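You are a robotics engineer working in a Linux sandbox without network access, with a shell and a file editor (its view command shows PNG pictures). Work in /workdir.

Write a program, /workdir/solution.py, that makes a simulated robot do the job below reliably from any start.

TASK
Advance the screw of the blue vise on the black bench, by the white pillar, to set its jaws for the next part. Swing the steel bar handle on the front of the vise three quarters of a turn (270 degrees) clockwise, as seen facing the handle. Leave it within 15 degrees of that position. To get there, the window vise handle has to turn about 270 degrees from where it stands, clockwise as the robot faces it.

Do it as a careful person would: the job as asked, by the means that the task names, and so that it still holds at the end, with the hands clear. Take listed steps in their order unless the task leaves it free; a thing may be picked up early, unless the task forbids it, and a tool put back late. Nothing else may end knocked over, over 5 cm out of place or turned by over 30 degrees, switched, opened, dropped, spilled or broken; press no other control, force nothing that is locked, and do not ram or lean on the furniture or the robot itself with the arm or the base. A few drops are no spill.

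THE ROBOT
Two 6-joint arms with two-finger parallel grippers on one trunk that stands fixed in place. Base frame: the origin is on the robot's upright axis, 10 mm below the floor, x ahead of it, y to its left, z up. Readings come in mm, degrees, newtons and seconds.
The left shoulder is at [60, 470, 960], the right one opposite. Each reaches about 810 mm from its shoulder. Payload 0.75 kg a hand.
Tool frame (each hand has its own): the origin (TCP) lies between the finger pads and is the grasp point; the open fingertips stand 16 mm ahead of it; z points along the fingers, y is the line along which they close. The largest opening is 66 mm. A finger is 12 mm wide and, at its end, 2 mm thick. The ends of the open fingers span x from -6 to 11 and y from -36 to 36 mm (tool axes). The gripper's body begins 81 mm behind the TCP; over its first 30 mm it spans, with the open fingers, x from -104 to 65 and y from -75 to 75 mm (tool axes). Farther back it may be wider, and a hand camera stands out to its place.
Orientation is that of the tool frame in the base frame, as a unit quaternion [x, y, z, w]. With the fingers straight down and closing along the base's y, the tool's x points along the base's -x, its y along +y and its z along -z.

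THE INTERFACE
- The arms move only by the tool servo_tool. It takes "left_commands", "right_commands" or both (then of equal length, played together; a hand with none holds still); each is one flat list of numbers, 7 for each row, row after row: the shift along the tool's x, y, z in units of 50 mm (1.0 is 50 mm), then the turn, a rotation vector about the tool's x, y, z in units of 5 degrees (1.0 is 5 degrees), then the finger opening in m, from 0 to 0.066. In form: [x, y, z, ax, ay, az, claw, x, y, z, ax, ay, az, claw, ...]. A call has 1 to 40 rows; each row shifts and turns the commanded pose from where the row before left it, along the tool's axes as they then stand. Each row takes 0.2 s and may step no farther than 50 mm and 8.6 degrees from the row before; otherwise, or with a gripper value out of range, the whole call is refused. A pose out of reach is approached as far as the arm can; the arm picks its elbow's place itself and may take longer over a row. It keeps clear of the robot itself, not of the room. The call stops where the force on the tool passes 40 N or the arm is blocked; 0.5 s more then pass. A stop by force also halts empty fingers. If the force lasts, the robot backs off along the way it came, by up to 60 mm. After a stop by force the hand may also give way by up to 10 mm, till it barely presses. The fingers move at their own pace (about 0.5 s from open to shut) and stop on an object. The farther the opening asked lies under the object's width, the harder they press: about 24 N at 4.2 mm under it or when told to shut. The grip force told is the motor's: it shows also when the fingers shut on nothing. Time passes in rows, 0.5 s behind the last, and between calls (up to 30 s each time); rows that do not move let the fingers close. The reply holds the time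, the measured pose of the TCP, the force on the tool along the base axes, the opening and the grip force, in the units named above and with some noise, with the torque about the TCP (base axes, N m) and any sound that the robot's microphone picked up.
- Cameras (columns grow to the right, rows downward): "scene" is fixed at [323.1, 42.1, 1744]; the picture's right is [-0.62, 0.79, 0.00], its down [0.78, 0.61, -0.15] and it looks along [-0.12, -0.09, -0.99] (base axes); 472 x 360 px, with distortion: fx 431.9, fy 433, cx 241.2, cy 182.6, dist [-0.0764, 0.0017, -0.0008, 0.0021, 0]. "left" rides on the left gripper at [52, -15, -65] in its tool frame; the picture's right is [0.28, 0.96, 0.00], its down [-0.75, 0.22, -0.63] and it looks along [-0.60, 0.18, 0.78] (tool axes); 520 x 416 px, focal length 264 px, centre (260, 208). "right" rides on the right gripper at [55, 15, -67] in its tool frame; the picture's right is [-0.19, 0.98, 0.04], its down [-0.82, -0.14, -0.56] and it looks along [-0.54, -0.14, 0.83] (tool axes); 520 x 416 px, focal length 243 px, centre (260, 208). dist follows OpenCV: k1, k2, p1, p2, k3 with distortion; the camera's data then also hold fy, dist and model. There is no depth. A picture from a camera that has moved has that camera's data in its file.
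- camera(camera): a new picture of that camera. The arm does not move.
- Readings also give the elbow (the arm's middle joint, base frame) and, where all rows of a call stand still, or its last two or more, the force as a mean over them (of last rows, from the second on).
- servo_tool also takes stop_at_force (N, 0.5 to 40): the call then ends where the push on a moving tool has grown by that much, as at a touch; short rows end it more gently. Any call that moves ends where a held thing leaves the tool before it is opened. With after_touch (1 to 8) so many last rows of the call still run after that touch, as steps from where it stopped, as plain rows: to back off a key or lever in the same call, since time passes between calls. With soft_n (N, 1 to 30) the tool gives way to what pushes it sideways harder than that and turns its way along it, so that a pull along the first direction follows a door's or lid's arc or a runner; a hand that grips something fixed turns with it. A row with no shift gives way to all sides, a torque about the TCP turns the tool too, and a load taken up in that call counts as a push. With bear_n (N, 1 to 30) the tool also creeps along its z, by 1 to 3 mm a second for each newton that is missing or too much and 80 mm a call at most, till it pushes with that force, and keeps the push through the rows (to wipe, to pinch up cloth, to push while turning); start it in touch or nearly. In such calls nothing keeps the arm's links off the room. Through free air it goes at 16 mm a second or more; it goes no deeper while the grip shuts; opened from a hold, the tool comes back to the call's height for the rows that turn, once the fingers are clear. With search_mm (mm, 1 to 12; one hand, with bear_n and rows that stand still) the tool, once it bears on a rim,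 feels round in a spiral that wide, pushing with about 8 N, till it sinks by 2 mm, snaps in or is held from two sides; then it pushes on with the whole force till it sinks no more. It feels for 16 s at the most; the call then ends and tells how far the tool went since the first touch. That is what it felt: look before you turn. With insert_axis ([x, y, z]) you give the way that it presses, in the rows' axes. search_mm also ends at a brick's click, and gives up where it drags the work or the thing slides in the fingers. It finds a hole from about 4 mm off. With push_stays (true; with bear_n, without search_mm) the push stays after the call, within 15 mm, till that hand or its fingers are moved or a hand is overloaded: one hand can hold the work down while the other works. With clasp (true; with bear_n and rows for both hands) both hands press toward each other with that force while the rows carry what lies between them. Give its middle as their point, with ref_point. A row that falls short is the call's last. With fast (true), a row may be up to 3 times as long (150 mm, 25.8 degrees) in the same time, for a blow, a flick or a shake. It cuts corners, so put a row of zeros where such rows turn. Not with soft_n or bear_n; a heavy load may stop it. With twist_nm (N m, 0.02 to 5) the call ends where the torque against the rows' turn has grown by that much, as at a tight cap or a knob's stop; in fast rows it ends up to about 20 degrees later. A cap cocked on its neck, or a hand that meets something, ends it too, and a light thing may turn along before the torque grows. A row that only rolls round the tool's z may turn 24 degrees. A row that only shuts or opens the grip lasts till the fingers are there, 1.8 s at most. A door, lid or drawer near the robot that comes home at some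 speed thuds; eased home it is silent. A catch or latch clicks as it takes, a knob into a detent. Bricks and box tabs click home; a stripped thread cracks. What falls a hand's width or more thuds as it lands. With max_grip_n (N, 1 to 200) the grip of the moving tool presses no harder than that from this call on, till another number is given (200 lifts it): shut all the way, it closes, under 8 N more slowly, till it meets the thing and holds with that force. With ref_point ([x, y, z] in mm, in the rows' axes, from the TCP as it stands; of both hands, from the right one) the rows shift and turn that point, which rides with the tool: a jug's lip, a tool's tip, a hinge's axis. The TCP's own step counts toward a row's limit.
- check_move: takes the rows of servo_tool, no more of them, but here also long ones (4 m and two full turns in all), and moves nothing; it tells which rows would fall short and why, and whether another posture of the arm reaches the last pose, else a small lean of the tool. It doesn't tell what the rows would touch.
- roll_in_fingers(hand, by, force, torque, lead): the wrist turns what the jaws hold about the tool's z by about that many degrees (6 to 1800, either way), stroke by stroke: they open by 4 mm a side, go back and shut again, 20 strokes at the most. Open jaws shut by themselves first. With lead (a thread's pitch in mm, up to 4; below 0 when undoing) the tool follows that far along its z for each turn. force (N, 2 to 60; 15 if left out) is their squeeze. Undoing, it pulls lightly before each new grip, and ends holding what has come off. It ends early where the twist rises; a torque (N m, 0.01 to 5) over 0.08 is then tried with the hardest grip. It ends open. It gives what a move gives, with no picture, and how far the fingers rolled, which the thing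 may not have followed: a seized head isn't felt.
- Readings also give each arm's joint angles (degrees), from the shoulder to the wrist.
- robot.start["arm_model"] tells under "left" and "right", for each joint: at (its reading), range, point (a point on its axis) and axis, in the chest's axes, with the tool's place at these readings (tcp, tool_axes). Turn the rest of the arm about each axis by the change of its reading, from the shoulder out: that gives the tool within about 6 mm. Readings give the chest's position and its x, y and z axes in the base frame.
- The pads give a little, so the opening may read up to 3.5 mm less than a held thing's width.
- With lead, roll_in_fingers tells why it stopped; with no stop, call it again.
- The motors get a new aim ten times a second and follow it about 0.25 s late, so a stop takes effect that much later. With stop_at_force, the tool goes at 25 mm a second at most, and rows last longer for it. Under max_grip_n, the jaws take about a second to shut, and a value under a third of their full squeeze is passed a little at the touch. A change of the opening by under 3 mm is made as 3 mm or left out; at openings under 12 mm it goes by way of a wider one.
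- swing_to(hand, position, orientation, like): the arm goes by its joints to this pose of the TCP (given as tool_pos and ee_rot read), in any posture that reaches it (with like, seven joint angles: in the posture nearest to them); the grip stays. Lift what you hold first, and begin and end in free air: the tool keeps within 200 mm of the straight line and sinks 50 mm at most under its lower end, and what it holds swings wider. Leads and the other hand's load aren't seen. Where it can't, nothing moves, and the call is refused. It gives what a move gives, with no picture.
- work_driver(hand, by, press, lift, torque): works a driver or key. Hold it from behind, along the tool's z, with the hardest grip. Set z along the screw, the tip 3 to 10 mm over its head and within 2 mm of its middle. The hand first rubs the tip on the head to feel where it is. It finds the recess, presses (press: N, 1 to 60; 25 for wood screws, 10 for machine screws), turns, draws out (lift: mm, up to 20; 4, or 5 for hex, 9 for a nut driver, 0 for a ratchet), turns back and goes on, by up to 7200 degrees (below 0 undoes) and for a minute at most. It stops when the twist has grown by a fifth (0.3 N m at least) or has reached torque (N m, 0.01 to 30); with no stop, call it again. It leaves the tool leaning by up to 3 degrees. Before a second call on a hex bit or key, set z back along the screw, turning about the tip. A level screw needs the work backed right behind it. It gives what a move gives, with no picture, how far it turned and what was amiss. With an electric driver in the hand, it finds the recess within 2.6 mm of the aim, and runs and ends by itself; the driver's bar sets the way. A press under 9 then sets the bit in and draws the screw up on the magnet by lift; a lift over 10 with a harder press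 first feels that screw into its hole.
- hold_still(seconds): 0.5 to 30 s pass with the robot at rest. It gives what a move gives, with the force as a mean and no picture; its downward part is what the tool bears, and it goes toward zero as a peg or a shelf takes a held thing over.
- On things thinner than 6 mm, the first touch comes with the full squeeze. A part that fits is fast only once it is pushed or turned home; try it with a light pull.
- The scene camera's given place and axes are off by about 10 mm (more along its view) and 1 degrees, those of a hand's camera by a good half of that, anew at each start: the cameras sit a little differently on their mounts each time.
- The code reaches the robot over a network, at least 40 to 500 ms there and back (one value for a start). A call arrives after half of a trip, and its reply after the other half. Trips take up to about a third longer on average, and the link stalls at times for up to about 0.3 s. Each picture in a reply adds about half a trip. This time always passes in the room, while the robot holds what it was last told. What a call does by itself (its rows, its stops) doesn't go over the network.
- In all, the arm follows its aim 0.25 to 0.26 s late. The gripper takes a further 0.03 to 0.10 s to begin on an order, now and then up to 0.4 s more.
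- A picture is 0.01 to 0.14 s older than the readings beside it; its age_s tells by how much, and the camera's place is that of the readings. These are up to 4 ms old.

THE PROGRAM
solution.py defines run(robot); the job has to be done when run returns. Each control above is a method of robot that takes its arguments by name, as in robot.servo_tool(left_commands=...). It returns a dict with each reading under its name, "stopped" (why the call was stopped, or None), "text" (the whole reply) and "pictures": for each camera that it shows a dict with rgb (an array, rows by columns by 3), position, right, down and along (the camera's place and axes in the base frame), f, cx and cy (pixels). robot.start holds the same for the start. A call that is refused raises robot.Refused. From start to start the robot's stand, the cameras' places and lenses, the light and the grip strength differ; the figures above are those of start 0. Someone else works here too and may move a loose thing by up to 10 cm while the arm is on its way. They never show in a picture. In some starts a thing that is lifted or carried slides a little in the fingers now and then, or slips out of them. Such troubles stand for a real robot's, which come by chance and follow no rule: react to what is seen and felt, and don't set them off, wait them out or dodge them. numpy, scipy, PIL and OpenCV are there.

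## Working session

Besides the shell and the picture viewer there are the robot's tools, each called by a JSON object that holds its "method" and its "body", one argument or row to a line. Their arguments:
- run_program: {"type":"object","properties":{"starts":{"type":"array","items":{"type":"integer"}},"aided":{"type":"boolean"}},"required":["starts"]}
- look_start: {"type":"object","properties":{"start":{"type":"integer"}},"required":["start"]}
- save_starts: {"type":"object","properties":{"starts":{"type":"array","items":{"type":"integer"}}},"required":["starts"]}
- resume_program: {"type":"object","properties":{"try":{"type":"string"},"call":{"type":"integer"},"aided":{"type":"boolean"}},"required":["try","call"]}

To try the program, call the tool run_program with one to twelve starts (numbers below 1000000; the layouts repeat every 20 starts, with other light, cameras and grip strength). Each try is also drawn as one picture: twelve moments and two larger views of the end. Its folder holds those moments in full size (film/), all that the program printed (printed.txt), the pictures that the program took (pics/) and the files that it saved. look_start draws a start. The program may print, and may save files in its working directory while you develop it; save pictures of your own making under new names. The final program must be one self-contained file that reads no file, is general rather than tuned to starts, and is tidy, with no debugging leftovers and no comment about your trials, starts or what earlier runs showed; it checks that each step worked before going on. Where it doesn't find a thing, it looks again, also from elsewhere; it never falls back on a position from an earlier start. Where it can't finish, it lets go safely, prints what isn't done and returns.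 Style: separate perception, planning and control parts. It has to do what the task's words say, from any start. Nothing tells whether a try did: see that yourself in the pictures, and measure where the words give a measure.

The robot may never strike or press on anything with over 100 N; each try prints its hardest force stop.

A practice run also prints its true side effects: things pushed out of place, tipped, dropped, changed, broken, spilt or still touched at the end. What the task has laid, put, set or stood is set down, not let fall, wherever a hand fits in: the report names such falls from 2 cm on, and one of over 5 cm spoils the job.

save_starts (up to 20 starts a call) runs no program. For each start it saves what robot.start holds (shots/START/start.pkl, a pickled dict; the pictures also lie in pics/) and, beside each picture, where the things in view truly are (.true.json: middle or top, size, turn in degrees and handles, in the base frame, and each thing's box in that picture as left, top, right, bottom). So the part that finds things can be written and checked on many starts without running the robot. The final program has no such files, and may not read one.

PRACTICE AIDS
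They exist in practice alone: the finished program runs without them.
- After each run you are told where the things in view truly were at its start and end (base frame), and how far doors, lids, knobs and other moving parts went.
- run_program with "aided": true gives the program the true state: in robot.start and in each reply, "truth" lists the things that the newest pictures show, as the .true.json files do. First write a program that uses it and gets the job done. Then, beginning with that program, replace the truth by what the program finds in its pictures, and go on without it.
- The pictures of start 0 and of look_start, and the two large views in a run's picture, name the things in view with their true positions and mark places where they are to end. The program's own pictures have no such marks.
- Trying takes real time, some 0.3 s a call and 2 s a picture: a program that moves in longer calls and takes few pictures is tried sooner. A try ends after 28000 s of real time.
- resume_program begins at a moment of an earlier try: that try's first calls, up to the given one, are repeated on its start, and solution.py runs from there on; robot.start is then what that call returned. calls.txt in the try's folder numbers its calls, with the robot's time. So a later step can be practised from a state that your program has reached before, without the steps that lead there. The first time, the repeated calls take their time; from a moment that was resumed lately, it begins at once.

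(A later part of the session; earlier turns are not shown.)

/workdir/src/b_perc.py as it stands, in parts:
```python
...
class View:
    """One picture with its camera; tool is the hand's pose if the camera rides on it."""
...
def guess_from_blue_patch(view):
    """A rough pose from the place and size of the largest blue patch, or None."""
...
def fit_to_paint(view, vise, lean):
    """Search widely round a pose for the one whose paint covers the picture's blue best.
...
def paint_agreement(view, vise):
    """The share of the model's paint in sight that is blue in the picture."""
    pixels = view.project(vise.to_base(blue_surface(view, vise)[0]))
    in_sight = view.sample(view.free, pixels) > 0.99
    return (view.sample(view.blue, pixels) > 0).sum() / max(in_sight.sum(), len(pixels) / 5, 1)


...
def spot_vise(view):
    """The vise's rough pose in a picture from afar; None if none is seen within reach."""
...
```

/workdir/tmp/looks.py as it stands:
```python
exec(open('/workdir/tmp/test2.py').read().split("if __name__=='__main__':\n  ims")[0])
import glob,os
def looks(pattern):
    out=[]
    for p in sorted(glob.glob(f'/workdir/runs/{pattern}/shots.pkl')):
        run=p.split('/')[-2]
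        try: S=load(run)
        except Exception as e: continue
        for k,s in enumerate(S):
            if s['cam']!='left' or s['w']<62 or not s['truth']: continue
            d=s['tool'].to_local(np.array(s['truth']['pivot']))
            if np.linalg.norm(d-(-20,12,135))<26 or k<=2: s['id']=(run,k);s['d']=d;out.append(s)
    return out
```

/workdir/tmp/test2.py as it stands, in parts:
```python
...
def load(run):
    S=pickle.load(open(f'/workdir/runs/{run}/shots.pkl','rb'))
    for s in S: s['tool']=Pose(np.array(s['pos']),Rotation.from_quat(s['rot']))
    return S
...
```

```bash
cd /workdir && cat mk.sh && bash mk.sh && wc -l solution.py && cat solution.py
```

```text
cd /workdir; cat src/a_head.py src/b_perc.py src/c_plan.py src/d_ctrl.py > solution.py
[ "$1" = dev ] && cat src/z_dev.py >> solution.py; python3 -m py_compile solution.py
734 solution.py
"""Turn the handle of the blue bench vise three quarters of a turn clockwise.

The left hand takes the grip on the end of the bar and swings it round in short
strokes. Before and after every stroke its camera measures the bar's angle against
the body of the vise, so the job ends on what is seen, not on what was commanded.

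Units are mm and degrees. The vise frame has its origin where the bar crosses the
screw, x along the screw away from the robot and z up. The handle's angle is its
turn about that x (clockwise for the robot), zero with the grip level on the right.
"""
from copy import copy
from dataclasses import dataclass

import cv2
import numpy as np
from scipy.ndimage import map_coordinates
from scipy.spatial import ConvexHull
from scipy.spatial.transform import Rotation

TURN = 270.0            # what the task asks for
TOLERANCE = 15.0        # what the task allows
GOOD_ENOUGH = 4.5       # what the program works toward
CRANK_RADIUS = 52.0     # from the screw to the middle of the grip
SCREW_LEAD = 5.0        # advance of the jaw in one turn
SHOULDER = np.array([60.0, 470.0, 960.0])   # of the left arm
REACH = 810.0
X, Y, Z = np.eye(3)


class CannotFinish(Exception):
    """The job cannot be carried on; the message says why."""


# ------------------------------------------------------------------ geometry

def turn_by(rotation_vector):
    return Rotation.from_rotvec(rotation_vector, degrees=True)


def unit(vectors):
    return vectors / np.maximum(np.linalg.norm(vectors, axis=-1, keepdims=True), 1e-9)


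def wrapped(angle):
    return (angle + 180.0) % 360.0 - 180.0


@dataclass
class Pose:
    position: np.ndarray
    rotation: Rotation

    def to_base(self, points):
        return self.rotation.apply(points) + self.position

    def to_local(self, points):
        return self.rotation.inv().apply(points - self.position)

    def axis(self, direction):
        return self.rotation.apply(direction)

    def shifted(self, shift):
        return Pose(self.position + shift, self.rotation)

    def swung(self, rotation_vector, centre):
        turn = turn_by(rotation_vector)
        return Pose(centre + turn.apply(self.position - centre), turn * self.rotation)

    def nudged(self, change):
        """This pose shifted by change[:3] and turned in place by change[3:]."""
        return Pose(self.position + change[:3], turn_by(change[3:]) * self.rotation)

    def change_to(self, other):
        turn = other.rotation * self.rotation.inv()
        return np.r_[other.position - self.position, turn.as_rotvec(degrees=True)]

    def levelled(self):
        ahead = self.axis(X)
        return Pose(self.position, turn_by(Z * np.degrees(np.arctan2(ahead[1], ahead[0]))))


# ------------------------------------------------------- perception: shapes

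class Solid:
    """A convex body, given by its corners."""

    def __init__(self, corners, blue=False):
        hull = ConvexHull(np.array(corners, float))
        self.blue = blue
        self.faces = hull.equations
        self.planes = np.unique(hull.equations.round(5), axis=0)
        self.sides = np.array([(a, b) for a, around in enumerate(hull.neighbors)
                               for b in around if a < b])
        self.edges = np.array([hull.points[np.intersect1d(*hull.simplices[pair])]
                               for pair in self.sides])
        normals = self.faces[self.sides, :3]
        self.sharp = (normals[:, 0] * normals[:, 1]).sum(axis=1) < 0.5

    def turned(self, angle):
        """A copy that is turned about the x axis."""
        matrix = np.eye(4)
        matrix[:3, :3] = turn_by(X * angle).as_matrix().T
        twin = copy(self)
        twin.faces, twin.planes = self.faces @ matrix, self.planes @ matrix
        twin.edges = self.edges @ matrix[:3, :3]
        return twin

    def entry(self, eye, rays):
        """The multiple of each ray at which it enters the body; inf where it misses."""
        height = self.planes[:, :3] @ eye + self.planes[:, 3]
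        rate = rays @ self.planes[:, :3].T + 1e-12
        crossing = -height / rate
        near = np.where(rate < 0, crossing, 0.0).max(axis=1)
        far = np.where(rate > 0, crossing, np.inf).min(axis=1)
        return np.where(near < far, near, np.inf)

    def contour(self, eye, spacing=3.0):
        """Points and directions of the silhouette and of the sharp edges facing the eye."""
        facing = (self.faces[:, :3] @ eye + self.faces[:, 3] > 0)[self.sides].sum(axis=1)
        edges = self.edges[(facing == 1) | ((facing == 2) & self.sharp)]
        spans = edges[:, 1] - edges[:, 0]
        counts = np.ceil(np.linalg.norm(spans, axis=1) / spacing).astype(int)
        shares = np.array([(k + 0.5) / count for count in counts for k in range(count)])
        spans = np.repeat(spans, counts, axis=0)
        return np.repeat(edges[:, 0], counts, axis=0) + spans * shares[:, None], unit(spans)


def box(xs, ys, zs):
    return [(x, y, z) for x in xs for y in ys for z in zs]


def chamfered_box(xs, ys, zs, chamfer):
    xi, yi, zi = [(low + chamfer, high - chamfer) for low, high in (xs, ys, zs)]
    return box(xs, yi, zi) + box(xi, ys, zi) + box(xi, yi, zs)


def circle(radius, count=16):
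    angles = np.arange(count) * 2 * np.pi / count
    return radius * np.c_[np.cos(angles), np.sin(angles)]


CHEEK_PROFILE = [(25.4, -25), (25.4, 34), (55, 86), (78, 86), (78, -25)]
HUB = Solid([(x, a, b) for a, b in circle(15) for x in (-10, 25.4)])
VISE_FRONT = [
    HUB,
    Solid([(x, y, z) for x, z in CHEEK_PROFILE for y in (32.5, 46.3)], blue=True),
    Solid([(x, y, z) for x, z in CHEEK_PROFILE for y in (-46.3, -32.5)], blue=True),
    Solid(box((25.5, 78), (-32.5, 32.5), (-25, 27)), blue=True),                # screw block
    Solid(chamfered_box((55, 80), (-67, 67), (59, 98), 8), blue=True),          # moving jaw
]
VISE_REAR = [
    Solid(box((66, 150), (-30, 30), (30, 54))),                                 # slide
    Solid(box((80, 85), (-64, 64), (66, 98))),                                  # jaw plates
    Solid(box((138, 143), (-64, 64), (66, 98))),
    Solid(chamfered_box((143, 168), (-67, 67), (59, 98), 8), blue=True),        # fixed jaw
    Solid(box((145, 270), (-44, 44), (-52, 70)), blue=True),                    # body
    Solid(box((232, 272), (-32, 32), (70, 76))),                                # anvil
    Solid([(178 + a, b, z) for a, b in circle(85) for z in (-65, -52)], blue=True),  # foot
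]
VISE = VISE_FRONT + VISE_REAR
FACE_MIDDLE = (35.0, 0.0, 35.0)

BAR = Solid([(a, y, b) for a, b in circle(5.5) for y in (-CRANK_RADIUS, CRANK_RADIUS)])
BALL = Solid([(a, 56 + y, b) for y, r in circle(8.5, 12)[:7] for a, b in circle(r, 12)])
GRIP = Solid([(x, a - CRANK_RADIUS, b) for a, b in circle(9) for x in (-59, -1)])
HANDLE = [BAR, BALL, GRIP]
BALL_FACE = [(0, 56 + y, z) for radius in (2, 4, 6) for y, z in circle(radius)]

# The open fingers in the tool frame, with a margin for the camera's mounting error.
FINGERS = [Solid(box((-6, 10), (side * 29, side * 40), (18,))
                 + box((-22, 30), (side * 30, side * 75), (-70,))) for side in (-1, 1)]


def handle_at(angle):
    """The handle's solids at an angle; none while the angle is unknown."""
    return [] if angle is None else [solid.turned(angle) for solid in HANDLE]


def visible_contours(solids, scenery, eye):
    """Contour points that nothing hides, their directions, and the index of each one's solid."""
    parts = []
    for index, solid in enumerate(solids):
        points, directions = solid.contour(eye)
        entries = [other.entry(eye, points - eye) for other in scenery if other is not solid]
        clear = np.min(entries, axis=0) > 0.995
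        parts.append((points[clear], directions[clear], np.full(clear.sum(), index)))
    return [np.concatenate(part) for part in zip(*parts)]


# ----------------------------------------------------- perception: pictures

class View:
    """One picture with its camera; tool is the hand's pose if the camera rides on it."""

    def __init__(self, picture, tool=None):
        self.eye = np.array(picture["position"], float)
        self.axes = np.array([picture["right"], picture["down"], picture["along"]], float)
        self.focal = np.array([picture["f"], picture.get("fy", picture["f"])])
        self.centre = np.array([picture["cx"], picture["cy"]])
        self.radial = picture.get("dist", (0.0, 0.0))[:2]
        rgb = cv2.GaussianBlur(np.asarray(picture["rgb"], np.float32), (0, 0), 0.8)
        rgb /= np.median((rgb + 1) / (rgb + 1).mean(axis=2, keepdims=True), axis=(0, 1))
        self.tone = np.sqrt(rgb / max(np.median(rgb), 1.0))
        self.free = self._beside_fingers(tool, rgb.shape[:2])
        chroma = (rgb[..., 2] - rgb[..., :2].mean(axis=2)) / (rgb[..., 2] + 10)
        self.blue = np.clip((chroma - 0.27) / 0.08, -1, 1) * self.free

    def _beside_fingers(self, tool, shape):
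        if tool is None:
            return np.ones(shape, np.float32)
        rows, columns = np.mgrid[2:shape[0]:4, 2:shape[1]:4]
        rays = tool.rotation.inv().apply(self.rays(np.c_[columns.ravel(), rows.ravel()]))
        entries = np.min([f.entry(tool.to_local(self.eye), rays) for f in FINGERS], axis=0)
        free = np.isinf(entries).reshape(rows.shape).astype(np.float32)
        return cv2.resize(free, shape[::-1], interpolation=cv2.INTER_NEAREST)

    def _stretch(self, flat):
        square = (flat ** 2).sum(axis=-1, keepdims=True).clip(max=1.5)
        return 1 + self.radial[0] * square + self.radial[1] * square ** 2

    def project(self, points):
        seen = (points - self.eye) @ self.axes.T
        flat = seen[..., :2] / np.maximum(seen[..., 2:], 1.0)
        return flat * self._stretch(flat) * self.focal + self.centre

    def rays(self, pixels):
        flat = (pixels - self.centre) / self.focal
        return unit(np.c_[flat / self._stretch(flat), np.ones(len(flat))] @ self.axes)

    @staticmethod
    def sample(image, pixels, outside="constant"):
        return map_coordinates(image, [pixels[..., 1], pixels[..., 0]], order=1, mode=outside)

    def edge_lines(self, pose, points, directions):
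        """Pixels and unit normals of contour points, and which of them are in plain sight."""
        pixels = self.project(pose.to_base(points))
        along = unit(self.project(pose.to_base(points + directions)) - pixels)
        return pixels, along[:, ::-1] * (-1, 1), self.sample(self.free, pixels) > 0.99

    def contrast(self, pixels, normals):
        """From 0 to 1, how plainly the colour changes along the normals."""
        steps = [self.sample(channel, pixels + normals, "nearest")
                 - self.sample(channel, pixels - normals, "nearest")
                 for channel in self.tone.transpose(2, 0, 1)]
        size = np.linalg.norm(steps, axis=0)
        return size / (size + 0.15)


# ------------------------------------------------------ perception: fitting

LEAST_MATCH = 0.55


@dataclass
class Sighting:
    vise: Pose
    angle: float | None
    match: float = 0.0      # share of the model's edges that the picture bears out
    contrast: float = 0.0   # mean across those edges; tells the best of several close fits


def blue_surface(view, vise):
    """Evenly spread points on the blue paint in sight, and the area each stands for."""
    eye = vise.to_local(view.eye)
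    middle = np.array([90.0, 0.0, 20.0])
    sideways = unit(np.cross(middle - eye, X + Z))
    upward = unit(np.cross(middle - eye, sideways))
    step = 6.0
    grid = np.mgrid[-200:200:step, -200:200:step].reshape(2, -1).T
    rays = middle - eye + grid @ np.array([sideways, upward])
    entries = np.array([solid.entry(eye, rays) for solid in VISE])
    reach = entries.min(axis=0)
    blue = np.isfinite(reach) & np.array([s.blue for s in VISE])[entries.argmin(axis=0)]
    return eye + rays[blue] * reach[blue, None], (step * reach[blue]) ** 2


def guess_from_blue_patch(view):
    """A rough pose from the place and size of the largest blue patch, or None."""
    blue = (view.blue > 0).astype(np.uint8)
    blue = cv2.morphologyEx(blue, cv2.MORPH_OPEN, np.ones((3, 3), np.uint8))
    labels = cv2.connectedComponents(cv2.dilate(blue, np.ones((15, 15), np.uint8)))[1] * blue
    sizes = np.bincount(labels.ravel(), minlength=2)[1:]
    if sizes.max() < 400:
        return None
    patch = np.argwhere(labels == sizes.argmax() + 1)[:, ::-1]
    ray = view.rays(patch.mean(axis=0, keepdims=True))[0]
    vise = Pose(view.eye + 500 * ray, Rotation.identity())
    for _ in range(3):
        points, areas = blue_surface(view, vise)
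        distance = view.focal[0] * np.sqrt(areas.sum() / len(patch))
        vise = Pose(view.eye + distance * ray - points.mean(axis=0), vise.rotation)
    return vise


def fit_to_paint(view, vise, lean):
    """Search widely round a pose for the one whose paint covers the picture's blue best.

    lean is about how many degrees the camera's axes may be off.
    """
    random = np.random.default_rng(0)
    for reach in (1.0, 0.6, 0.3):
        points, areas = blue_surface(view, vise)
        offsets = vise.rotation.apply(points)
        sight = vise.position - view.eye
        spread = np.diag(np.r_[[40.0] * 3, lean, lean, 10.0] ** 2)
        spread[:3, :3] += np.outer(sight, sight) * 0.15 ** 2
        mean, spread = np.zeros(6), spread * reach ** 2
        leaning = vise.levelled().change_to(vise)[3:5]
        for _ in range(8):
            changes = random.multivariate_normal(mean, spread, 400)
            placed = (offsets @ turn_by(changes[:, 3:]).as_matrix().transpose(0, 2, 1)
                      + (vise.position + changes[:, :3])[:, None])
            depths = np.linalg.norm(placed - view.eye, axis=2)
            cover = (view.sample(view.blue, view.project(placed)) * areas / depths ** 2).sum(axis=1)
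            doubt = (((leaning + changes[:, 3:5]) / lean) ** 2).sum(axis=1)
            best = changes[np.argsort(cover - 0.005 * abs(cover) * doubt)[-40:]]
            mean, spread = best.mean(axis=0), 0.8 * np.cov(best.T) + 0.2 * spread
        vise = vise.nudged(mean)
    return vise


def paint_agreement(view, vise):
    """The share of the model's paint in sight that is blue in the picture."""
    pixels = view.project(vise.to_base(blue_surface(view, vise)[0]))
    in_sight = view.sample(view.free, pixels) > 0.99
    return (view.sample(view.blue, pixels) > 0).sum() / max(in_sight.sum(), len(pixels) / 5, 1)


def slide_to_edges(view, vise, angle):
    """Shift a nearly right pose to where its edges show best."""
    handle = handle_at(angle)
    points, directions, _ = visible_contours(VISE_FRONT + handle, VISE + handle,
                                             vise.to_local(view.eye))
    normals = view.edge_lines(vise, points, directions)[1]
    steps = np.arange(-19.5, 19.6, 1.5)
< truncated lines 340-400 >
...s glints."""
    handle = handle_at(angle)
    points, directions, owners = visible_contours(handle, handle + [HUB], vise.to_local(view.eye))
    pixels, normals, in_sight = view.edge_lines(vise, points, directions)
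    across = view.contrast(pixels, normals) - view.contrast(pixels, normals[:, ::-1] * (-1, 1))
    outlines = (across * in_sight / np.bincount(owners).clip(min=15)[owners]).sum()
    ball = view.project(vise.to_base(turn_by(X * angle).apply(BALL_FACE)))
    glints = view.sample(view.tone[..., 1], ball).std() * view.sample(view.free, ball).min()
    return outlines + min(glints, 0.4)


def rough_handle_angle(view, vise, near):
    """The handle's angle, within a quarter turn of near if that is given; None if unclear."""
    if near is None:
        angles, least = np.arange(-180.0, 180.0, 2), 0.6
    else:
        angles, least = near + np.arange(-88.0, 90.0, 2), 0.35
    scores = np.array([handle_evidence(view, vise, angle) for angle in angles])
    best = angles[scores.argmax()]
    rival = scores[abs(wrapped(angles - best)) > 20].max()
    return best if scores.max() > max(least, rival + 0.1) else None


def spot_vise(view):
    """The vise's rough pose in a picture from afar; None if none is seen within reach."""
    guess = guess_from_blue_patch(view)
    if guess is None:
        return None
    vise = fit_to_paint(view, guess, lean=1.0)
    in_reach = np.linalg.norm(vise.position - SHOULDER) < REACH
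    return vise.levelled() if in_reach and paint_agreement(view, vise) > 0.7 else None


def locate_vise(view, expected):
    """The vise's pose in a picture of the hand's camera, or None if nothing fits well."""
    guesses = [guess for guess in (expected, guess_from_blue_patch(view)) if guess is not None]
    guesses += [fit_to_paint(view, guess, lean=4.0) for guess in guesses]
    fits = [fit_with_restarts(view, fit_to_edges(view, guess).vise) for guess in guesses]
    fits = [fit for fit in fits if fit.match > LEAST_MATCH and fit.vise.axis(Z)[2] > 0.96
            and paint_agreement(view, fit.vise) > 0.6]
    return max(fits, key=lambda fit: fit.contrast).vise if fits else None


def sight_handle(view, expected, near=None):
    """The vise's pose and its handle's angle, or None if either is unclear."""
    vise = locate_vise(view, expected)
    angle = None if vise is None else rough_handle_angle(view, vise, near)
    if angle is None:
        return None
    sighting = fit_with_restarts(view, vise, angle)
    return sighting if sighting.match > LEAST_MATCH else None


def sight_again(view, earlier):
    """Renew a sighting after the hand has shifted without turning; None if it does not fit."""
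    vise = slide_to_edges(view, earlier.vise, earlier.angle)
    sighting = fit_to_edges(view, vise, earlier.angle, windows=(6, 5, 4, 3, 3), firmness=8.0)
    return sighting if sighting.match > LEAST_MATCH else None


# ------------------------------------------------------------------ planning

WORK_TILT = 52.0            # of the fingers from straight down toward the vise
ROLL_RANGE = (-12.0, 44.0)  # about the screw; keeps the left wrist bent and off its stops
HOLD_AT = -42.0             # where the fingers cross the grip, along the screw
HELD_POINT = np.array([1.0, 0.0, -3.0])     # where the grip then lies in the tool frame
STAND_OFF = 75.0            # drawn back this far, the fingers are clear of the grip's sweep
LAST_LOOK = 40.0            # this far short of the grip, the hand checks its aim


def hand_attitude(tilt, roll=0.0):
    return turn_by(X * roll) * turn_by(Y * (180.0 - tilt))


def rest_pose(side):
    """Near the hand's own shoulder, out of the scene camera's and the other arm's way."""
    return Pose(np.array([250.0, 320.0 if side == "left" else -320.0, 1120.0]), hand_attitude(0))


def survey_poses(spotted):
    """Views from close by the trunk: first toward the spotted vise, then along the bench."""
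    targets = [np.array([430.0, y, SHOULDER[2]]) for y in (130.0, 210.0, 50.0, 290.0, -40.0)]
    for target in ([spotted.position] if spotted else []) + targets:
        position = np.array([250.0, np.clip(target[1] - 10, -60.0, 300.0), 1100.0])
        ahead, _, up = target - position
        tilt = np.clip(np.degrees(np.arctan2(ahead, -up)) - 2, 20, WORK_TILT)
        yield Pose(position, hand_attitude(tilt))


def viewing_poses(vise, roll):
    """Views of the handle, with the hand turned as it is at that roll of a stroke."""
    rotation = vise.rotation * hand_attitude(WORK_TILT, roll)
    for hub_in_tool in ((-20.0, 12.0, 135.0), (-5.0, 35.0, 160.0), (-45.0, 0.0, 165.0)):
        yield Pose(vise.position - rotation.apply(hub_in_tool), rotation)


def next_stroke(remaining, setbacks):
    """Split what remains into equal strokes that the wrist can follow, shorter after setbacks."""
    longest = (ROLL_RANGE[1] - ROLL_RANGE[0]) / (1 + setbacks)
    return remaining / np.ceil(abs(remaining) / longest)


def grasp_pose(sighting, stroke, side_step):
    """The hand's pose on the grip, rolled so that the wrist has room for the stroke.

    side_step shifts it along the fingers' closing line, against the camera's mounting error.
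    """
    vise = sighting.vise
    rotation = vise.rotation * hand_attitude(WORK_TILT, ROLL_RANGE[0] - min(stroke, 0.0))
    grip = vise.to_base(turn_by(X * sighting.angle).apply([HOLD_AT, -CRANK_RADIUS, 0.0]))
    return Pose(grip + rotation.apply(side_step * Y - HELD_POINT), rotation)


def better_side_step(side_step, angle, extra):
    """Fingers that shut off-centre push the grip along; judge that from the extra turn seen."""
    pushed = CRANK_RADIUS * np.radians(extra) * np.sin(np.radians(angle - ROLL_RANGE[0]))
    return np.clip(side_step - 0.75 * np.clip(pushed, -10, 10), -12, 12)


def drawn_back(pose, distance=STAND_OFF):
    return pose.shifted(-distance * pose.axis(Z))


def line(start, goal, step):
    change = start.change_to(goal)
    count = int(np.ceil(max(np.linalg.norm(change[:3]) / step, np.linalg.norm(change[3:]) / 6, 1)))
    return [start.nudged(change * share) for share in np.linspace(0, 1, count + 1)[1:]]


def arc(start, vise, drift, stroke):
    """The poses of a hand that rides on the handle while it turns by stroke.

    drift is how the vise seems to move, by the arm's readings, for each degree of roll.
    """
    screw = vise.axis(X)
    poses = []
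    for angle in np.linspace(0, stroke, int(np.ceil(abs(stroke) / 4)) + 1)[1:]:
        pose = start.swung(screw * angle, vise.position).swung(drift[3:] * angle, vise.position)
        poses.append(pose.shifted((drift[:3] + screw * SCREW_LEAD / 360) * angle))
    return poses


def held_angle(hand, vise):
    """The handle's angle as told by the place of the hand that holds its grip."""
    _, y, z = vise.to_local(hand.to_base(HELD_POINT))
    return np.degrees(np.arctan2(-z, -y))


def step_along_arc(hand, vise, angle):
    """The shift of a hand on the grip that turns the handle by a small angle."""
    return np.radians(angle) * np.cross(vise.axis(X), hand.to_base(HELD_POINT) - vise.position)


# ------------------------------------------------------------------- control

WIDE_OPEN = 66.0
ROUND_GRIP = 58.0           # opening that passes the grip and stays off the hub
HELD_WIDTHS = (5.0, 24.0)   # openings at which the grip is between the pads
MOST_STRAIN = 22.0          # no further push once the aim is this far ahead of the hand
MOST_STROKES = 20
MOST_SETBACKS = 4           # strokes in a row that hardly move the handle


class Arm:
    """One arm, moved by poses in the base frame."""

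    def __init__(self, robot, side):
        self.robot, self.side, self.reply = robot, side, robot.start
        self.aim = self.pose
        self.opening = WIDE_OPEN

    @property
    def pose(self):
        return Pose(np.array(self.reply[f"{self.side}_tool_pos"], float),
                    Rotation.from_quat(self.reply[f"{self.side}_ee_rot"]))

    @property
    def strain(self):
        return self.aim.position - self.pose.position

    @property
    def holds_grip(self):
        return HELD_WIDTHS[0] < self.reply[f"{self.side}_width"] < HELD_WIDTHS[1]

    def follow(self, poses):
        """Lead the aim through these poses; False if the arm was stopped or fell short."""
        for first in range(0, len(poses), 40):
            rows, aim = [], self.aim
            for pose in poses[first:first + 40]:
                turn = (aim.rotation.inv() * pose.rotation).as_rotvec(degrees=True)
                rows += [*aim.to_local(pose.position) / 50, *turn / 5, self.opening / 1000]
                aim = pose
            commands = {f"{self.side}_commands": [float(value) for value in rows]}
            self.reply, self.aim = self.robot.servo_tool(**commands), aim
            if self.reply["stopped"] or "out of reach" in self.reply["text"]:
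                self.aim = self.pose
                return False
        return True

    def move_to(self, goal, within=12.0, step=25.0):
        """Go straight to a pose, then make up for what the soft joints leave short."""
        for _ in range(3):
            self.aim = self.pose
            if not self.follow(line(self.aim, goal, step)):
                return False
            miss = np.linalg.norm(goal.position - self.pose.position)
            if miss < within:
                break
        return miss < within + 5

    def set_opening(self, opening):
        self.opening = opening
        self.follow([self.aim] * 2)

    def view(self):
        return View(self.robot.camera(camera=self.side)["pictures"][self.side], self.pose)


def find_vise(robot, arm):
    """Spot the vise from above, then make sure of it with the hand's camera."""
    spotted = spot_vise(View(robot.camera(camera="scene")["pictures"]["scene"]))
    for pose in survey_poses(spotted):
        arm.move_to(pose)
        sighting = sight_handle(arm.view(), spotted)
        if sighting is not None:
            return sighting
    raise CannotFinish("the vise was not found")


def read_handle(arm, vise, near=None, roll=ROLL_RANGE[0]):
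    """Look at the vise from close by, from one place after another till its handle is clear."""
    arm.opening = WIDE_OPEN
    for pose in viewing_poses(vise, roll):
        arm.move_to(pose)
        sighting = sight_handle(arm.view(), vise, near)
        if sighting is not None:
            return sighting
    raise CannotFinish("the handle cannot be made out")


def read_untouched_handle(arm, sighting):
    """Confirm a sighting at both ends of the wrist's roll; the new one and the drift (see arc)."""
    for _ in range(3):
        rolled = read_handle(arm, sighting.vise, near=sighting.angle, roll=ROLL_RANGE[1])
        sighting = read_handle(arm, rolled.vise)
        difference = wrapped(rolled.angle - sighting.angle)
        change = sighting.vise.change_to(rolled.vise)
        if abs(difference) < 8 and np.linalg.norm(change[:3]) < 35:
            sighting.angle += difference / 2
            return sighting, change / (ROLL_RANGE[1] - ROLL_RANGE[0])
    raise CannotFinish("the views of the handle disagree")


def take_grip(arm, sighting, stroke, side_step):
    """Shut the fingers on the grip; the vise's pose as last seen, or None if they missed."""
    grasp = grasp_pose(sighting, stroke, side_step)
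    if not (arm.move_to(drawn_back(grasp), within=8.0)
            and arm.move_to(drawn_back(grasp, LAST_LOOK), within=6.0, step=12.0)):
        return None
    sighting = sight_again(arm.view(), sighting) or sighting
    if not arm.move_to(grasp_pose(sighting, stroke, side_step), within=3.0, step=10.0):
        return None
    arm.aim = arm.pose
    arm.set_opening(0.0)
    return sighting.vise if arm.holds_grip else None


def swing_grip(arm, vise, drift, stroke, exact):
    """Carry the held grip round the screw by stroke; how far it went by the arm's readings.

    With exact, gentle pushes make up for what the soft joints leave short.
    """
    start = held_angle(arm.pose, vise)
    free = arm.follow(arc(arm.pose, vise, drift, stroke))
    vise = vise.nudged(drift * stroke)
    for _ in range(5 if exact else 0):
        short = stroke - wrapped(held_angle(arm.pose, vise) - start)
        strained = np.linalg.norm(arm.strain) > MOST_STRAIN
        if short * np.sign(stroke) < 1.5 or strained or not (free and arm.holds_grip):
            break
        free = arm.follow([arm.aim.shifted(step_along_arc(arm.pose, vise, np.clip(short, -7, 7)))])
    return wrapped(held_angle(arm.pose, vise) - start)


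def let_go(arm):
    """Take the strain off the arm, open the fingers and draw them out of the grip's sweep."""
    if np.linalg.norm(arm.strain) > 10:
        arm.follow(line(arm.aim, arm.aim.shifted(6 * unit(arm.strain) - arm.strain), 5.0))
    arm.set_opening(ROUND_GRIP)
    clear = drawn_back(arm.pose)
    return any(arm.move_to(clear, step=15.0) for _ in range(2))


def turn_handle(arm, sighting):
    """Stroke and look in turn till the handle stands at its goal; how far it has turned."""
    sighting, drift = read_untouched_handle(arm, sighting)
    first, side_step, setbacks = sighting.angle, 0.0, 0
    for _ in range(MOST_STROKES):
        before = sighting.angle
        remaining = first + TURN - before
        if abs(remaining) < GOOD_ENOUGH or setbacks == MOST_SETBACKS:
            break
        stroke = next_stroke(remaining, setbacks)
        vise, carried = take_grip(arm, sighting, stroke, side_step), None
        if vise is not None:
            carried = swing_grip(arm, vise, drift, stroke, exact=stroke == remaining)
        if not let_go(arm):
            raise CannotFinish("the hand does not come free of the handle")
        sighting = read_handle(arm, sighting.vise, near=before + stroke / 2)
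        gained = sighting.angle - before
        if carried is not None:
            side_step = better_side_step(side_step, before, gained - carried)
        setbacks = setbacks + 1 if gained / stroke < 0.25 else 0
        print(f"The handle has turned {sighting.angle - first:.0f} of {TURN:.0f} degrees.")
    return sighting.angle - first


def park(arm):
    if not any(arm.move_to(rest_pose(arm.side), within=20.0) for _ in range(2)):
        raise CannotFinish(f"the {arm.side} arm cannot get out of the way")


def run(robot):
    left, right = Arm(robot, "left"), Arm(robot, "right")
    step = "turning the handle"
    try:
        park(right)
        park(left)
        turned = turn_handle(left, find_vise(robot, left))
        if abs(turned - TURN) > TOLERANCE:
            raise CannotFinish(f"it stands at {turned:.0f} of {TURN:.0f} degrees")
        step = "drawing the hand away"
        left.move_to(left.pose.shifted(60 * Z - 20 * X), within=20.0)
        park(left)
        print(f"Done: the handle stands {turned:.0f} degrees clockwise of where it was.")
    except (CannotFinish, robot.Refused) as trouble:
        if left.opening < ROUND_GRIP:
            let_go(left)
        print(f"Not done with {step}: {trouble}.")
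```

```bash
cd /workdir && sed -n 330,405p solution.py; ls; ls tmp; cat src/z_dev.py; cat tmp/summ.py
```

```text
    """Shift a nearly right pose to where its edges show best."""
    handle = handle_at(angle)
    points, directions, _ = visible_contours(VISE_FRONT + handle, VISE + handle,
                                             vise.to_local(view.eye))
    normals = view.edge_lines(vise, points, directions)[1]
    steps = np.arange(-19.5, 19.6, 1.5)
    shifts = vise.rotation.apply(box(np.arange(-12.0, 12.1, 4), steps, steps))
    pixels = view.project(vise.to_base(points) + shifts[:, None])
    scores = ((view.contrast(pixels, normals) - 0.2) * view.sample(view.free, pixels)).sum(axis=1)
    return vise.shifted(shifts[scores.argmax()])


def nearest_edges(view, pixels, normals, window):
    """The likeliest edge within window pixels along each normal, and its merit from 0 to 1."""
    offsets = np.arange(-window, window + 0.1, 0.5)
    contrast = view.contrast(pixels + offsets[:, None, None] * normals, normals)
    peaks = (contrast[1:-1] >= contrast[:-2]) & (contrast[1:-1] > contrast[2:])
    merit = contrast[1:-1] * peaks * np.exp(-0.5 * (offsets[1:-1, None] / window) ** 2)
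    return pixels + offsets[1:-1][merit.argmax(axis=0), None] * normals, merit.max(axis=0)


def fit_to_edges(view, vise, angle=None, windows=(8, 6, 5, 4, 3, 3), firmness=0.01):
    """Refine the vise's pose, and the handle's angle if one is given, on their edges.

    firmness holds the given turn and angle against the picture's pull.
    """
    penalty = np.diag([0.01] * 3 + [firmness] * 4)
    handle = handle_at(angle)
    points, directions, owners = visible_contours(VISE_FRONT + handle, VISE + handle,
                                                  vise.to_local(view.eye))
    on_handle = (owners >= len(VISE_FRONT))[:, None]

    def pixels_at(change):
        moved = np.where(on_handle, turn_by(X * change[6]).apply(points), points)
        return view.project(vise.nudged(change[:6]).to_base(moved))

    _, normals, in_sight = view.edge_lines(vise, points, directions)
    if in_sight.sum() < 100:
        return Sighting(vise, angle)
    change = np.zeros(7)
    for window in windows:
        pixels = pixels_at(change)
        found, merit = nearest_edges(view, pixels, normals, window)
        slopes = np.array([((pixels_at(change + 0.1 * step) - pixels) * normals).sum(axis=1) / 0.1
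                           for step in np.eye(7)])
        for scale in window * np.array([0.6, 0.4, 0.25, 0.2, 0.2]):
            misses = ((pixels_at(change) - found) * normals).sum(axis=1)
            weighted = slopes * in_sight * merit ** 2 / (1 + (merit * misses / scale) ** 2)
            change -= np.linalg.solve(weighted @ slopes.T + penalty,
                                      weighted @ misses + penalty @ change)
    return Sighting(vise.nudged(change[:6]), None if angle is None else angle + change[6],
                    match=((abs(misses) < 1.5) & (merit > 0.2))[in_sight].mean(),
                    contrast=view.contrast(pixels_at(change), normals)[in_sight].mean())


def fit_with_restarts(view, vise, angle=None):
    """The best edge fit from this pose and from tilted ones, as a tilt shows only weakly."""
    fits = []
    for tilt in box((0.0,), (-6.0, 0.0, 6.0), (-4.0, 0.0, 4.0)):
        tilted = vise.swung(tilt, vise.to_base(FACE_MIDDLE))
        fit = fit_to_edges(view, tilted, angle, windows=(6, 5, 4, 3), firmness=0.3)
        fits.append(fit_to_edges(view, fit.vise, fit.angle, windows=(4, 3, 3), firmness=0.1))
    return max(fits, key=lambda fit: fit.contrast)


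def handle_evidence(view, vise, angle):
    """How well the picture shows the handle at this angle: its outlines and its ball's glints."""
    handle = handle_at(angle)
    points, directions, owners = visible_contours(handle, handle + [HUB], vise.to_local(view.eye))
    pixels, normals, in_sight = view.edge_lines(vise, points, directions)
    across = view.contrast(pixels, normals) - view.contrast(pixels, normals[:, ::-1] * (-1, 1))
    outlines = (across * in_sight / np.bincount(owners).clip(min=15)[owners]).sum()
    ball = view.project(vise.to_base(turn_by(X * angle).apply(BALL_FACE)))
    glints = view.sample(view.tone[..., 1], ball).std() * view.sample(view.free, ball).min()
    return outlines + min(glints, 0.4)

__pycache__
mk.sh
pics
runs
shots
solution.py
src
start0
tmp
R.pkl
a.png
b.png
ba.py
fits.pkl
held.py
kin.py
lib0.py
looks.py
m_left.png
m_right.png
m_scene.png
mont.py
solution_009.py
solution_010.py
sub.py
summ.py
t10.py
t11.py
t12.py
t5.py
t6.py
t7.py
t8.py
t9.py
test1.py
test2.py
test3.py
test4.py


# ---- development logger
import pickle
np.set_printoptions(precision=1,suppress=True,linewidth=200)
_run=run;_shots=[];_log=open('log.txt','w')
def _p(*a): print(*a,file=_log,flush=True)
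class _Spy:
    def __init__(s,r): s.r=r;s.start=r.start;s.Refused=r.Refused;s.last=r.start
    def servo_tool(s,**k):
        s.last=s.r.servo_tool(**k);return s.last
    def camera(s,camera):
        r=s.r.camera(camera=camera);t=[t for t in (r.get('truth') or []) if 'handle' in t['name']]
        _shots.append(dict(cam=camera,pic=r['pictures'][camera],truth=t[0] if t else None,pos=s.last['left_tool_pos'],rot=s.last['left_ee_rot'],w=s.last['left_width']))
        return r
_follow=Arm.follow
def _f(s,poses,**k):
    ok=_follow(s,poses,**k);r=s.reply;d=s.side
    import inspect
    who=[f.function for f in inspect.stack()[1:3]]
    _p(f"{r['clock']:6.1f}",'/'.join(who),len(poses),'lag',poses[-1].change_to(s.pose),'F',np.array(r[d+'_wrist_force']),'w',r[d+'_width'],r[d+'_gripper_force'],'q',np.array(r[d+'_joint angles']).round().astype(int),'' if ok else ('FAIL',r['stopped'],[l for l in r['text'].split('\n') if 'reach' in l]))
    if not ok: print('FAIL',who,r['stopped'],[l for l in r['text'].split('\n') if 'reach' in l])
    if HELD_PICS and who[0]=='set_opening' and s.opening==0: s.robot.camera(camera='left');_shots[-1]['kind']='held'
    return ok
Arm.follow=_f
_sh=sight_handle
def sight_handle(view,vise,near=None):
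    a=_sh(view,vise,near);t=_shots[-1]['truth'];_shots[-1]['kind']='look';_shots[-1]['fit']=a and (a.vise.position,a.vise.rotation.as_quat(),a.angle,a.match)
    if a is None: _p('   LOOK NONE',len(_shots)-1);print('LOOK NONE',len(_shots)-1)
    else: _p('   LOOK',round(a.angle,1),'true',t and t['now'],a.vise.position,a.vise.rotation.as_rotvec(degrees=True),round(a.match,2))
    return a
_sa=sight_again
def sight_again(view,e):
    a=_sa(view,e);_shots[-1]['kind']='again';_shots[-1]['fit']=a and (a.vise.position,a.vise.rotation.as_quat(),a.angle,a.match)
    if a is None: _p('   AGAIN NONE',len(_shots)-1);print('AGAIN NONE',len(_shots)-1)
    else: _p('   AGAIN',grasp_pose(e,1,0).change_to(grasp_pose(a,1,0)),round(a.match,2))
    return a
_sg=swing_grip
def swing_grip(arm,vise,drift,stroke,exact):
    c=_sg(arm,vise,drift,stroke,exact);_p('   STROKE',round(stroke,1),'read',round(c,1),exact,'drift',drift*56)
    return c
_tg=take_grip
def take_grip(*a):
    r=_tg(*a);_p('   SIDE',round(a[3],1))
    if r is None: print('MISSED')
    return r
HELD_PICS=True
def run(robot):
    try: _run(_Spy(robot))
    finally: pickle.dump(_shots,open('shots.pkl','wb'))
import sys,re,glob,numpy as np
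for p in sorted(glob.glob(f'/workdir/runs/{sys.argv[1]}*/log.txt')):
    a=None;c=None;out=[];F=0;W=[];lag=0;M=[];A=[];Q=[]
    for l in open(p):
        m=re.match(r'\s+LOOK (-?[\d.]+) .* ([\d.]+)$',l)
        if m:
            b=float(m[1]);M.append(float(m[2]))
            if c is not None: out.append(f'{a:.0f}:{b-a-c:+.0f}')
            a=b;c=None
        m=re.match(r'\s+AGAIN .*\] ([\d.]+)$',l)
        if m: A.append(float(m[1]))
        m=re.match(r'\s+STROKE (-?[\d.]+) read (-?[\d.]+)',l)
        if m: c=float(m[2])
        m=re.search(r'lag \[(.*?)\] F \[(.*?)\] w ([\d.]+) .* q \[(.*?)\]',l)
        if m:
            F=max(F,np.linalg.norm(np.array(m[2].split(),float)));Q.append(np.array(m[4].split(),float))
            if 'swing' in l: W.append(float(m[3]));lag=max(lag,np.linalg.norm(np.array(m[1].split(),float)[:3]))
    print(p.split('/')[-2],' '.join(out),'end',a,f'| F {F:.0f} lag {lag:.0f} w {min(W or [0])}-{max(W or [0])} match {min(M or [0])} {min(A or [0])}', 'q5min',np.min(Q,0)[5],'q6max',np.max(Q,0)[6])
```

```bash
cd /workdir && cat tmp/t12.py; ls shots | tr '\n' ' '; ls tries 2>/dev/null | tr '\n' ' '; cat src/z_fault.py
```

```text
exec(open('/workdir/tmp/looks.py').read())
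from multiprocessing import Pool
def one(p):
    run=p.split('/')[-2];S=load(run);out=[run];sp=spot_vise(View(S[0]['pic']))
    ref=[s['fit'][0] for s in S[2:] if s.get('fit')][1]
    for vise in (sp,None):
        s=S[1];t0=time.time();e=sight_handle(View(s['pic'],s['tool']),vise);dt=time.time()-t0
        out.append('NONE' if e is None else f"| {e.angle:.1f} {e.vise.position-ref} p{e.vise.rotation.as_rotvec(degrees=True)[1]:.0f} {e.match:.2f} {dt:.1f}s")
    return out
with Pool() as p:
    for r in p.map(one,sorted(sum([glob.glob(f'/workdir/runs/{a}*/shots.pkl') for a in sys.argv[1:]],[]))): print(*r)
0 1 10 11 12 13 14 15 16 17 18 19 2 3 4 5 6 7 8 9 
_count=dict(grip=0,swing=0,look=0)
_tg2=take_grip
def take_grip(arm,s,stroke,side):
    _count['grip']+=1
    global HOLD_AT
    keep=HOLD_AT
    if _count['grip']==2: HOLD_AT=-90.0;print('inject: short grasp')
    try: return _tg2(arm,s,stroke,side)
    finally: HOLD_AT=keep
_sg2=swing_grip
def swing_grip(arm,vise,drift,stroke,exact):
    _count['swing']+=1
    if _count['swing']==3: drift=drift+np.array([0,0,-45,0,0,0])/stroke;print('inject: bad arc')
    if exact and not _count.get('over'): _count['over']=1;stroke+=18;print('inject: overshoot')
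    return _sg2(arm,vise,drift,stroke,exact)
_sh2=sight_handle
def sight_handle(v,e,near=None):
    _count['look']+=1
    r=_sh2(v,e,near)
    if _count['look'] in (1,2,3,5,7,8,11,12,15,16): print('inject: no sighting, had',r and round(r.angle,1));return None
    return r
```

```bash
cd /workdir && cat tmp/looks.py; cat > tmp/t13.py <<'E'
exec(open('/workdir/tmp/looks.py').read())
from multiprocessing import Pool
def one(p):
    run=p.split('/')[-2];S=load(run);v=View(S[0]['pic']);sp=spot_vise(v)
    refs=[s['fit'][0] for s in S[2:] if s.get('fit')]
    g=guess_from_blue_patch(v)
    f=fit_to_paint(v,g,1.0) if g else None
    return run,'spot',None if sp is None else sp.position,'ref',refs[1] if len(refs)>1 else None,'guess',g and g.position,'fit',f and f.position,f and round(paint_agreement(v,f),2)
with Pool() as p:
    for r in p.map(one,sorted(sum([glob.glob(f'/workdir/runs/{a}*/shots.pkl') for a in sys.argv[1:]],[]))): print(*r)
E
python3 tmp/t13.py 008 009 010 011 012; cat runs/012_start18/log.txt runs/012_start18/printed.txt
```

```text
exec(open('/workdir/tmp/test2.py').read().split("if __name__=='__main__':\n  ims")[0])
import glob,os
def looks(pattern):
    out=[]
    for p in sorted(glob.glob(f'/workdir/runs/{pattern}/shots.pkl')):
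        run=p.split('/')[-2]
        try: S=load(run)
        except Exception as e: continue
        for k,s in enumerate(S):
            if s['cam']!='left' or s['w']<62 or not s['truth']: continue
            d=s['tool'].to_local(np.array(s['truth']['pivot']))
            if np.linalg.norm(d-(-20,12,135))<26 or k<=2: s['id']=(run,k);s['d']=d;out.append(s)
    return out
008_start15 spot [354.  145.5 973.6] ref [368.9 166.  946.2] guess [ 334.6  152.9 1009.8] fit [354.  145.5 973.6] 0.95
008_start4 spot [458.6 146.7 954.8] ref [436.4 152.1 966.1] guess [441.8 160.7 896.4] fit [458.6 146.7 954.8] 0.98
008_start7 spot [403.2 182.4 712.8] ref [372.1 158.6 966.7] guess [332.1 154.  258.3] fit [403.2 182.4 712.8] 0.72
008_start9 spot [457.7  77.2 978.5] ref [444.3  69.1 964.7] guess [ 415.6   83.  1034.2] fit [457.7  77.2 978.5] 0.93
009_start100 spot [386.2  86.  983.1] ref [409.3 107.1 987. ] guess [ 357.7   53.2 1052.7] fit [386.2  86.  983.1] 0.93
009_start101 spot [411.1  81.4 973.9] ref [398.6 101.9 954.1] guess [299.8  88.5 391.1] fit [411.1  81.4 973.9] 0.98
009_start102 spot [398.7 117.5 968.5] ref [411.8 117.2 977.2] guess [378.  116.9 990.5] fit [398.7 117.5 968.5] 0.95
009_start103 spot [449.6 103.  972.4] ref [456.2 129.9 962. ] guess [ 450.   138.6 1047.3] fit [449.6 103.  972.4] 0.95
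009_start105 spot [379.8 163.1 973. ] ref [381.4 187.3 956.1] guess [251.2 298.2 492.6] fit [379.8 163.1 973. ] 0.97
009_start106 spot [452.1 118.3 950.5] ref [461.2 124.5 970. ] guess [456.4 132.5 966.4] fit [452.1 118.3 950.5] 0.91
009_start108 spot [400.5 153.4 953.2] ref [395.3 118.7 978.4] guess [329.5 241.6 624.2] fit [400.5 153.4 953.2] 0.96
009_start110 spot [391.3  68.4 956.7] ref [397.1  69.2 965.1] guess [ 371.1   69.1 1024.5] fit [391.3  68.4 956.7] 0.92
009_start111 spot [443.4 160.2 936.7] ref [478.9 149.3 975.9] guess [415.3 172.1 969.3] fit [443.4 160.2 936.7] 0.9
009_start112 spot [432.9 167.6 967.6] ref [441.5 186.5 959.3] guess [309.7 254.7 457.9] fit [432.9 167.6 967.6] 0.99
009_start4 spot [458.6 146.7 954.8] ref [436.6 152.2 965.9] guess [441.8 160.7 896.4] fit [458.6 146.7 954.8] 0.98
009_start7 spot None ref [371.  161.2 960.8] guess [332.3 153.8 257. ] fit [ 379.8  267.6 -556.4] 0.83
010_start104 spot [428.7 157.2 964.3] ref [435.8 158.1 963.2] guess [441.  155.5 920.8] fit [428.7 157.2 964.3] 0.82
010_start107 spot [383.2 167.7 976. ] ref [395.7 168.8 970.7] guess [339.3 240.5 576.6] fit [383.2 167.7 976. ] 0.95
010_start109 spot [466.3  77.2 962. ] ref [447.3  62.1 962.7] guess [ 417.    77.7 1038.1] fit [466.3  77.2 962. ] 0.92
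010_start113 spot [386.1 150.4 971.2] ref [382.2 127.4 983.1] guess [238.5 181.9 327.6] fit [386.1 150.4 971.2] 0.99
010_start114 spot [389.3 106.3 968.8] ref [355.4 103.2 959.7] guess [ 376.    91.1 1035.6] fit [389.3 106.3 968.8] 0.95
010_start115 spot None ref [352.4 165.1 951.5] guess [207.  279.7 406.7] fit [155.1 263.9 270.7] 0.65
010_start116 spot [453.4  93.7 926.1] ref [457.6  79.4 950.5] guess [459.5  85.1 895.6] fit [453.4  93.7 926.1] 0.83
010_start117 spot [378.5  84.  981.2] ref [375.6 101.8 960.9] guess [317.5 135.6 464.2] fit [378.5  84.  981.2] 0.98
010_start118 spot [361.3 141.5 964.3] ref [359.5 159.8 962.3] guess [288.9 217.7 682.7] fit [361.3 141.5 964.3] 0.97
010_start119 spot [469.   80.8 961.9] ref [458.4  71.2 976.7] guess [460.1  76.5 994.9] fit [469.   80.8 961.9] 0.91
010_start203 spot [467.1 141.1 982.8] ref [472.6 135.6 950.7] guess [453.9 154.  995.3] fit [467.1 141.1 982.8] 0.91
010_start211 spot [442.6 142.1 968.1] ref [470.6 144.6 985.4] guess [425.5 147.2 979.9] fit [442.6 142.1 968.1] 0.92
011_start1001 spot [398.5  94.2 954.6] ref [411.3 105.8 956.7] guess [369.2  77.7 992. ] fit [398.5  94.2 954.6] 0.93
011_start1003 spot [ 447.7  164.9 1003. ] ref [447.1 131.1 962.4] guess [ 403.2  193.3 1072.8] fit [ 447.7  164.9 1003. ] 0.93
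011_start1005 spot [379.1 163.9 951.8] ref [367.1 184.7 963.3] guess [363.3 174.1 946.3] fit [379.1 163.9 951.8] 0.97
011_start1007 spot [385.2 169.2 949.8] ref [386.  162.  967.8] guess [368.7 188.  956.1] fit [385.2 169.2 949.8] 0.96
011_start1008 spot [398.1 141.8 973. ] ref [396.8 116.8 964.6] guess [395.3 168.  911.1] fit [398.1 141.8 973. ] 0.98
011_start1009 spot [459.9  69.8 975.7] ref [442.4  77.5 968.2] guess [ 435.9   72.  1005.2] fit [459.9  69.8 975.7] 0.91
011_start1011 spot [458.8 120.2 943. ] ref [457.2 133.8 973.1] guess [447.  127.8 983.7] fit [458.8 120.2 943. ] 0.91
011_start1013 spot [368.6 145.6 986.2] ref [381.6 121.8 978.2] guess [ 345.9  130.1 1018.3] fit [368.6 145.6 986.2] 0.91
011_start1015 spot [363.2 150.2 968.3] ref [352.6 160.4 951.9] guess [357.2 155.  915.6] fit [363.2 150.2 968.3] 0.92
011_start1016 spot [476.9  74.9 946.1] ref [473.6  83.5 955.1] guess [468.1  77.6 991.9] fit [476.9  74.9 946.1] 0.94
011_start1018 spot [373.5 178.4 970.6] ref [363.6 155.  965. ] guess [380.6 182.6 690.4] fit [373.5 178.4 970.6] 0.95
011_start1019 spot [438.7  94.2 971.8] ref [455.5  70.5 966.6] guess [ 398.1   72.8 1021.9] fit [438.7  94.2 971.8] 0.91
012_start15 spot [354.2 145.6 973.1] ref [356.6 160.7 945. ] guess [ 334.6  152.9 1009.8] fit [354.2 145.6 973.1] 0.95
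012_start16 spot [486.9  52.1 974.1] ref [471.8  77.3 954.1] guess [ 437.6   46.5 1061.8] fit [486.9  52.1 974.1] 0.95
012_start18 spot None ref [378.9 148.4 954.4] guess [245.2 282.5 513.2] fit [183.9 297.  331.5] 0.65
   2.6 move_to/<genexpr> 10 lag [ 3.5  1.6  0.1  0.5 -0.2  0. ] F [8.  8.4 6.8] w 66.1 0.0 q [ 38 -21   0 100   0 101  38] 
   5.3 move_to/<genexpr> 9 lag [ 1.1 -1.8 -0.3 -0.1  0.3  0.1] F [ 9.  -8.6  7.5] w 66.1 0.0 q [ 38 -20   0 100   0 101  38] 
   8.7 move_to/find_vise 9 lag [-2.1  7.3  1.6  0.2 -0.2 -0.1] F [-2.3 13.5 -5.1] w 66.1 0.1 q [ 84  -2   0  99 -51  82  91] 
   LOOK 0.9 true 0.0 [380.3 147.  957.1] [-2.3 -0.8  8.3] 0.87
  11.6 move_to/find_vise 3 lag [-3.1 -9.2 -3.9  0.7 -0.4 -0.1] F [ -0.6 -13.3   4.1] w 66.1 0.0 q [ 83 -14   0 112 -51  80  91] 
   LOOK 0.7 true 0.0 [375.9 147.1 962.3] [-2.  -1.1  9.4] 0.85
  15.5 move_to/find_vise 7 lag [ 4.5  7.9  6.3 -1.   0.1  0.2] F [-1.1 16.  -6.1] w 66.1 0.0 q [ 84  12   0  79 -50  84  88] 
   LOOK 0.0 true 0.0 [378.9 148.4 954.4] [-2.9 -0.7  6.3] 0.91
  19.8 move_to/find_vise 10 lag [-1.7 -6.7 -1.8 -0.   0.1 -0. ] F [  0.2 -12.1   5.1] w 66.1 0.2 q [ 80 -30   0 125 -50  79  87] 
   LOOK NONE 4
  25.0 move_to/find_vise 13 lag [ 1.3  4.7  0.7  0.4  0.1 -0.1] F [-0.6 14.8 -3.4] w 66.1 0.1 q [ 86  36   0  42 -50  95  78] 
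   LOOK NONE 5
inject: no sighting, had 0.9
inject: no sighting, had 0.7
inject: no sighting, had 0.0
LOOK NONE 4
LOOK NONE 5
inject: no sighting, had None
Not done with turning the handle: the vise was not found.
```

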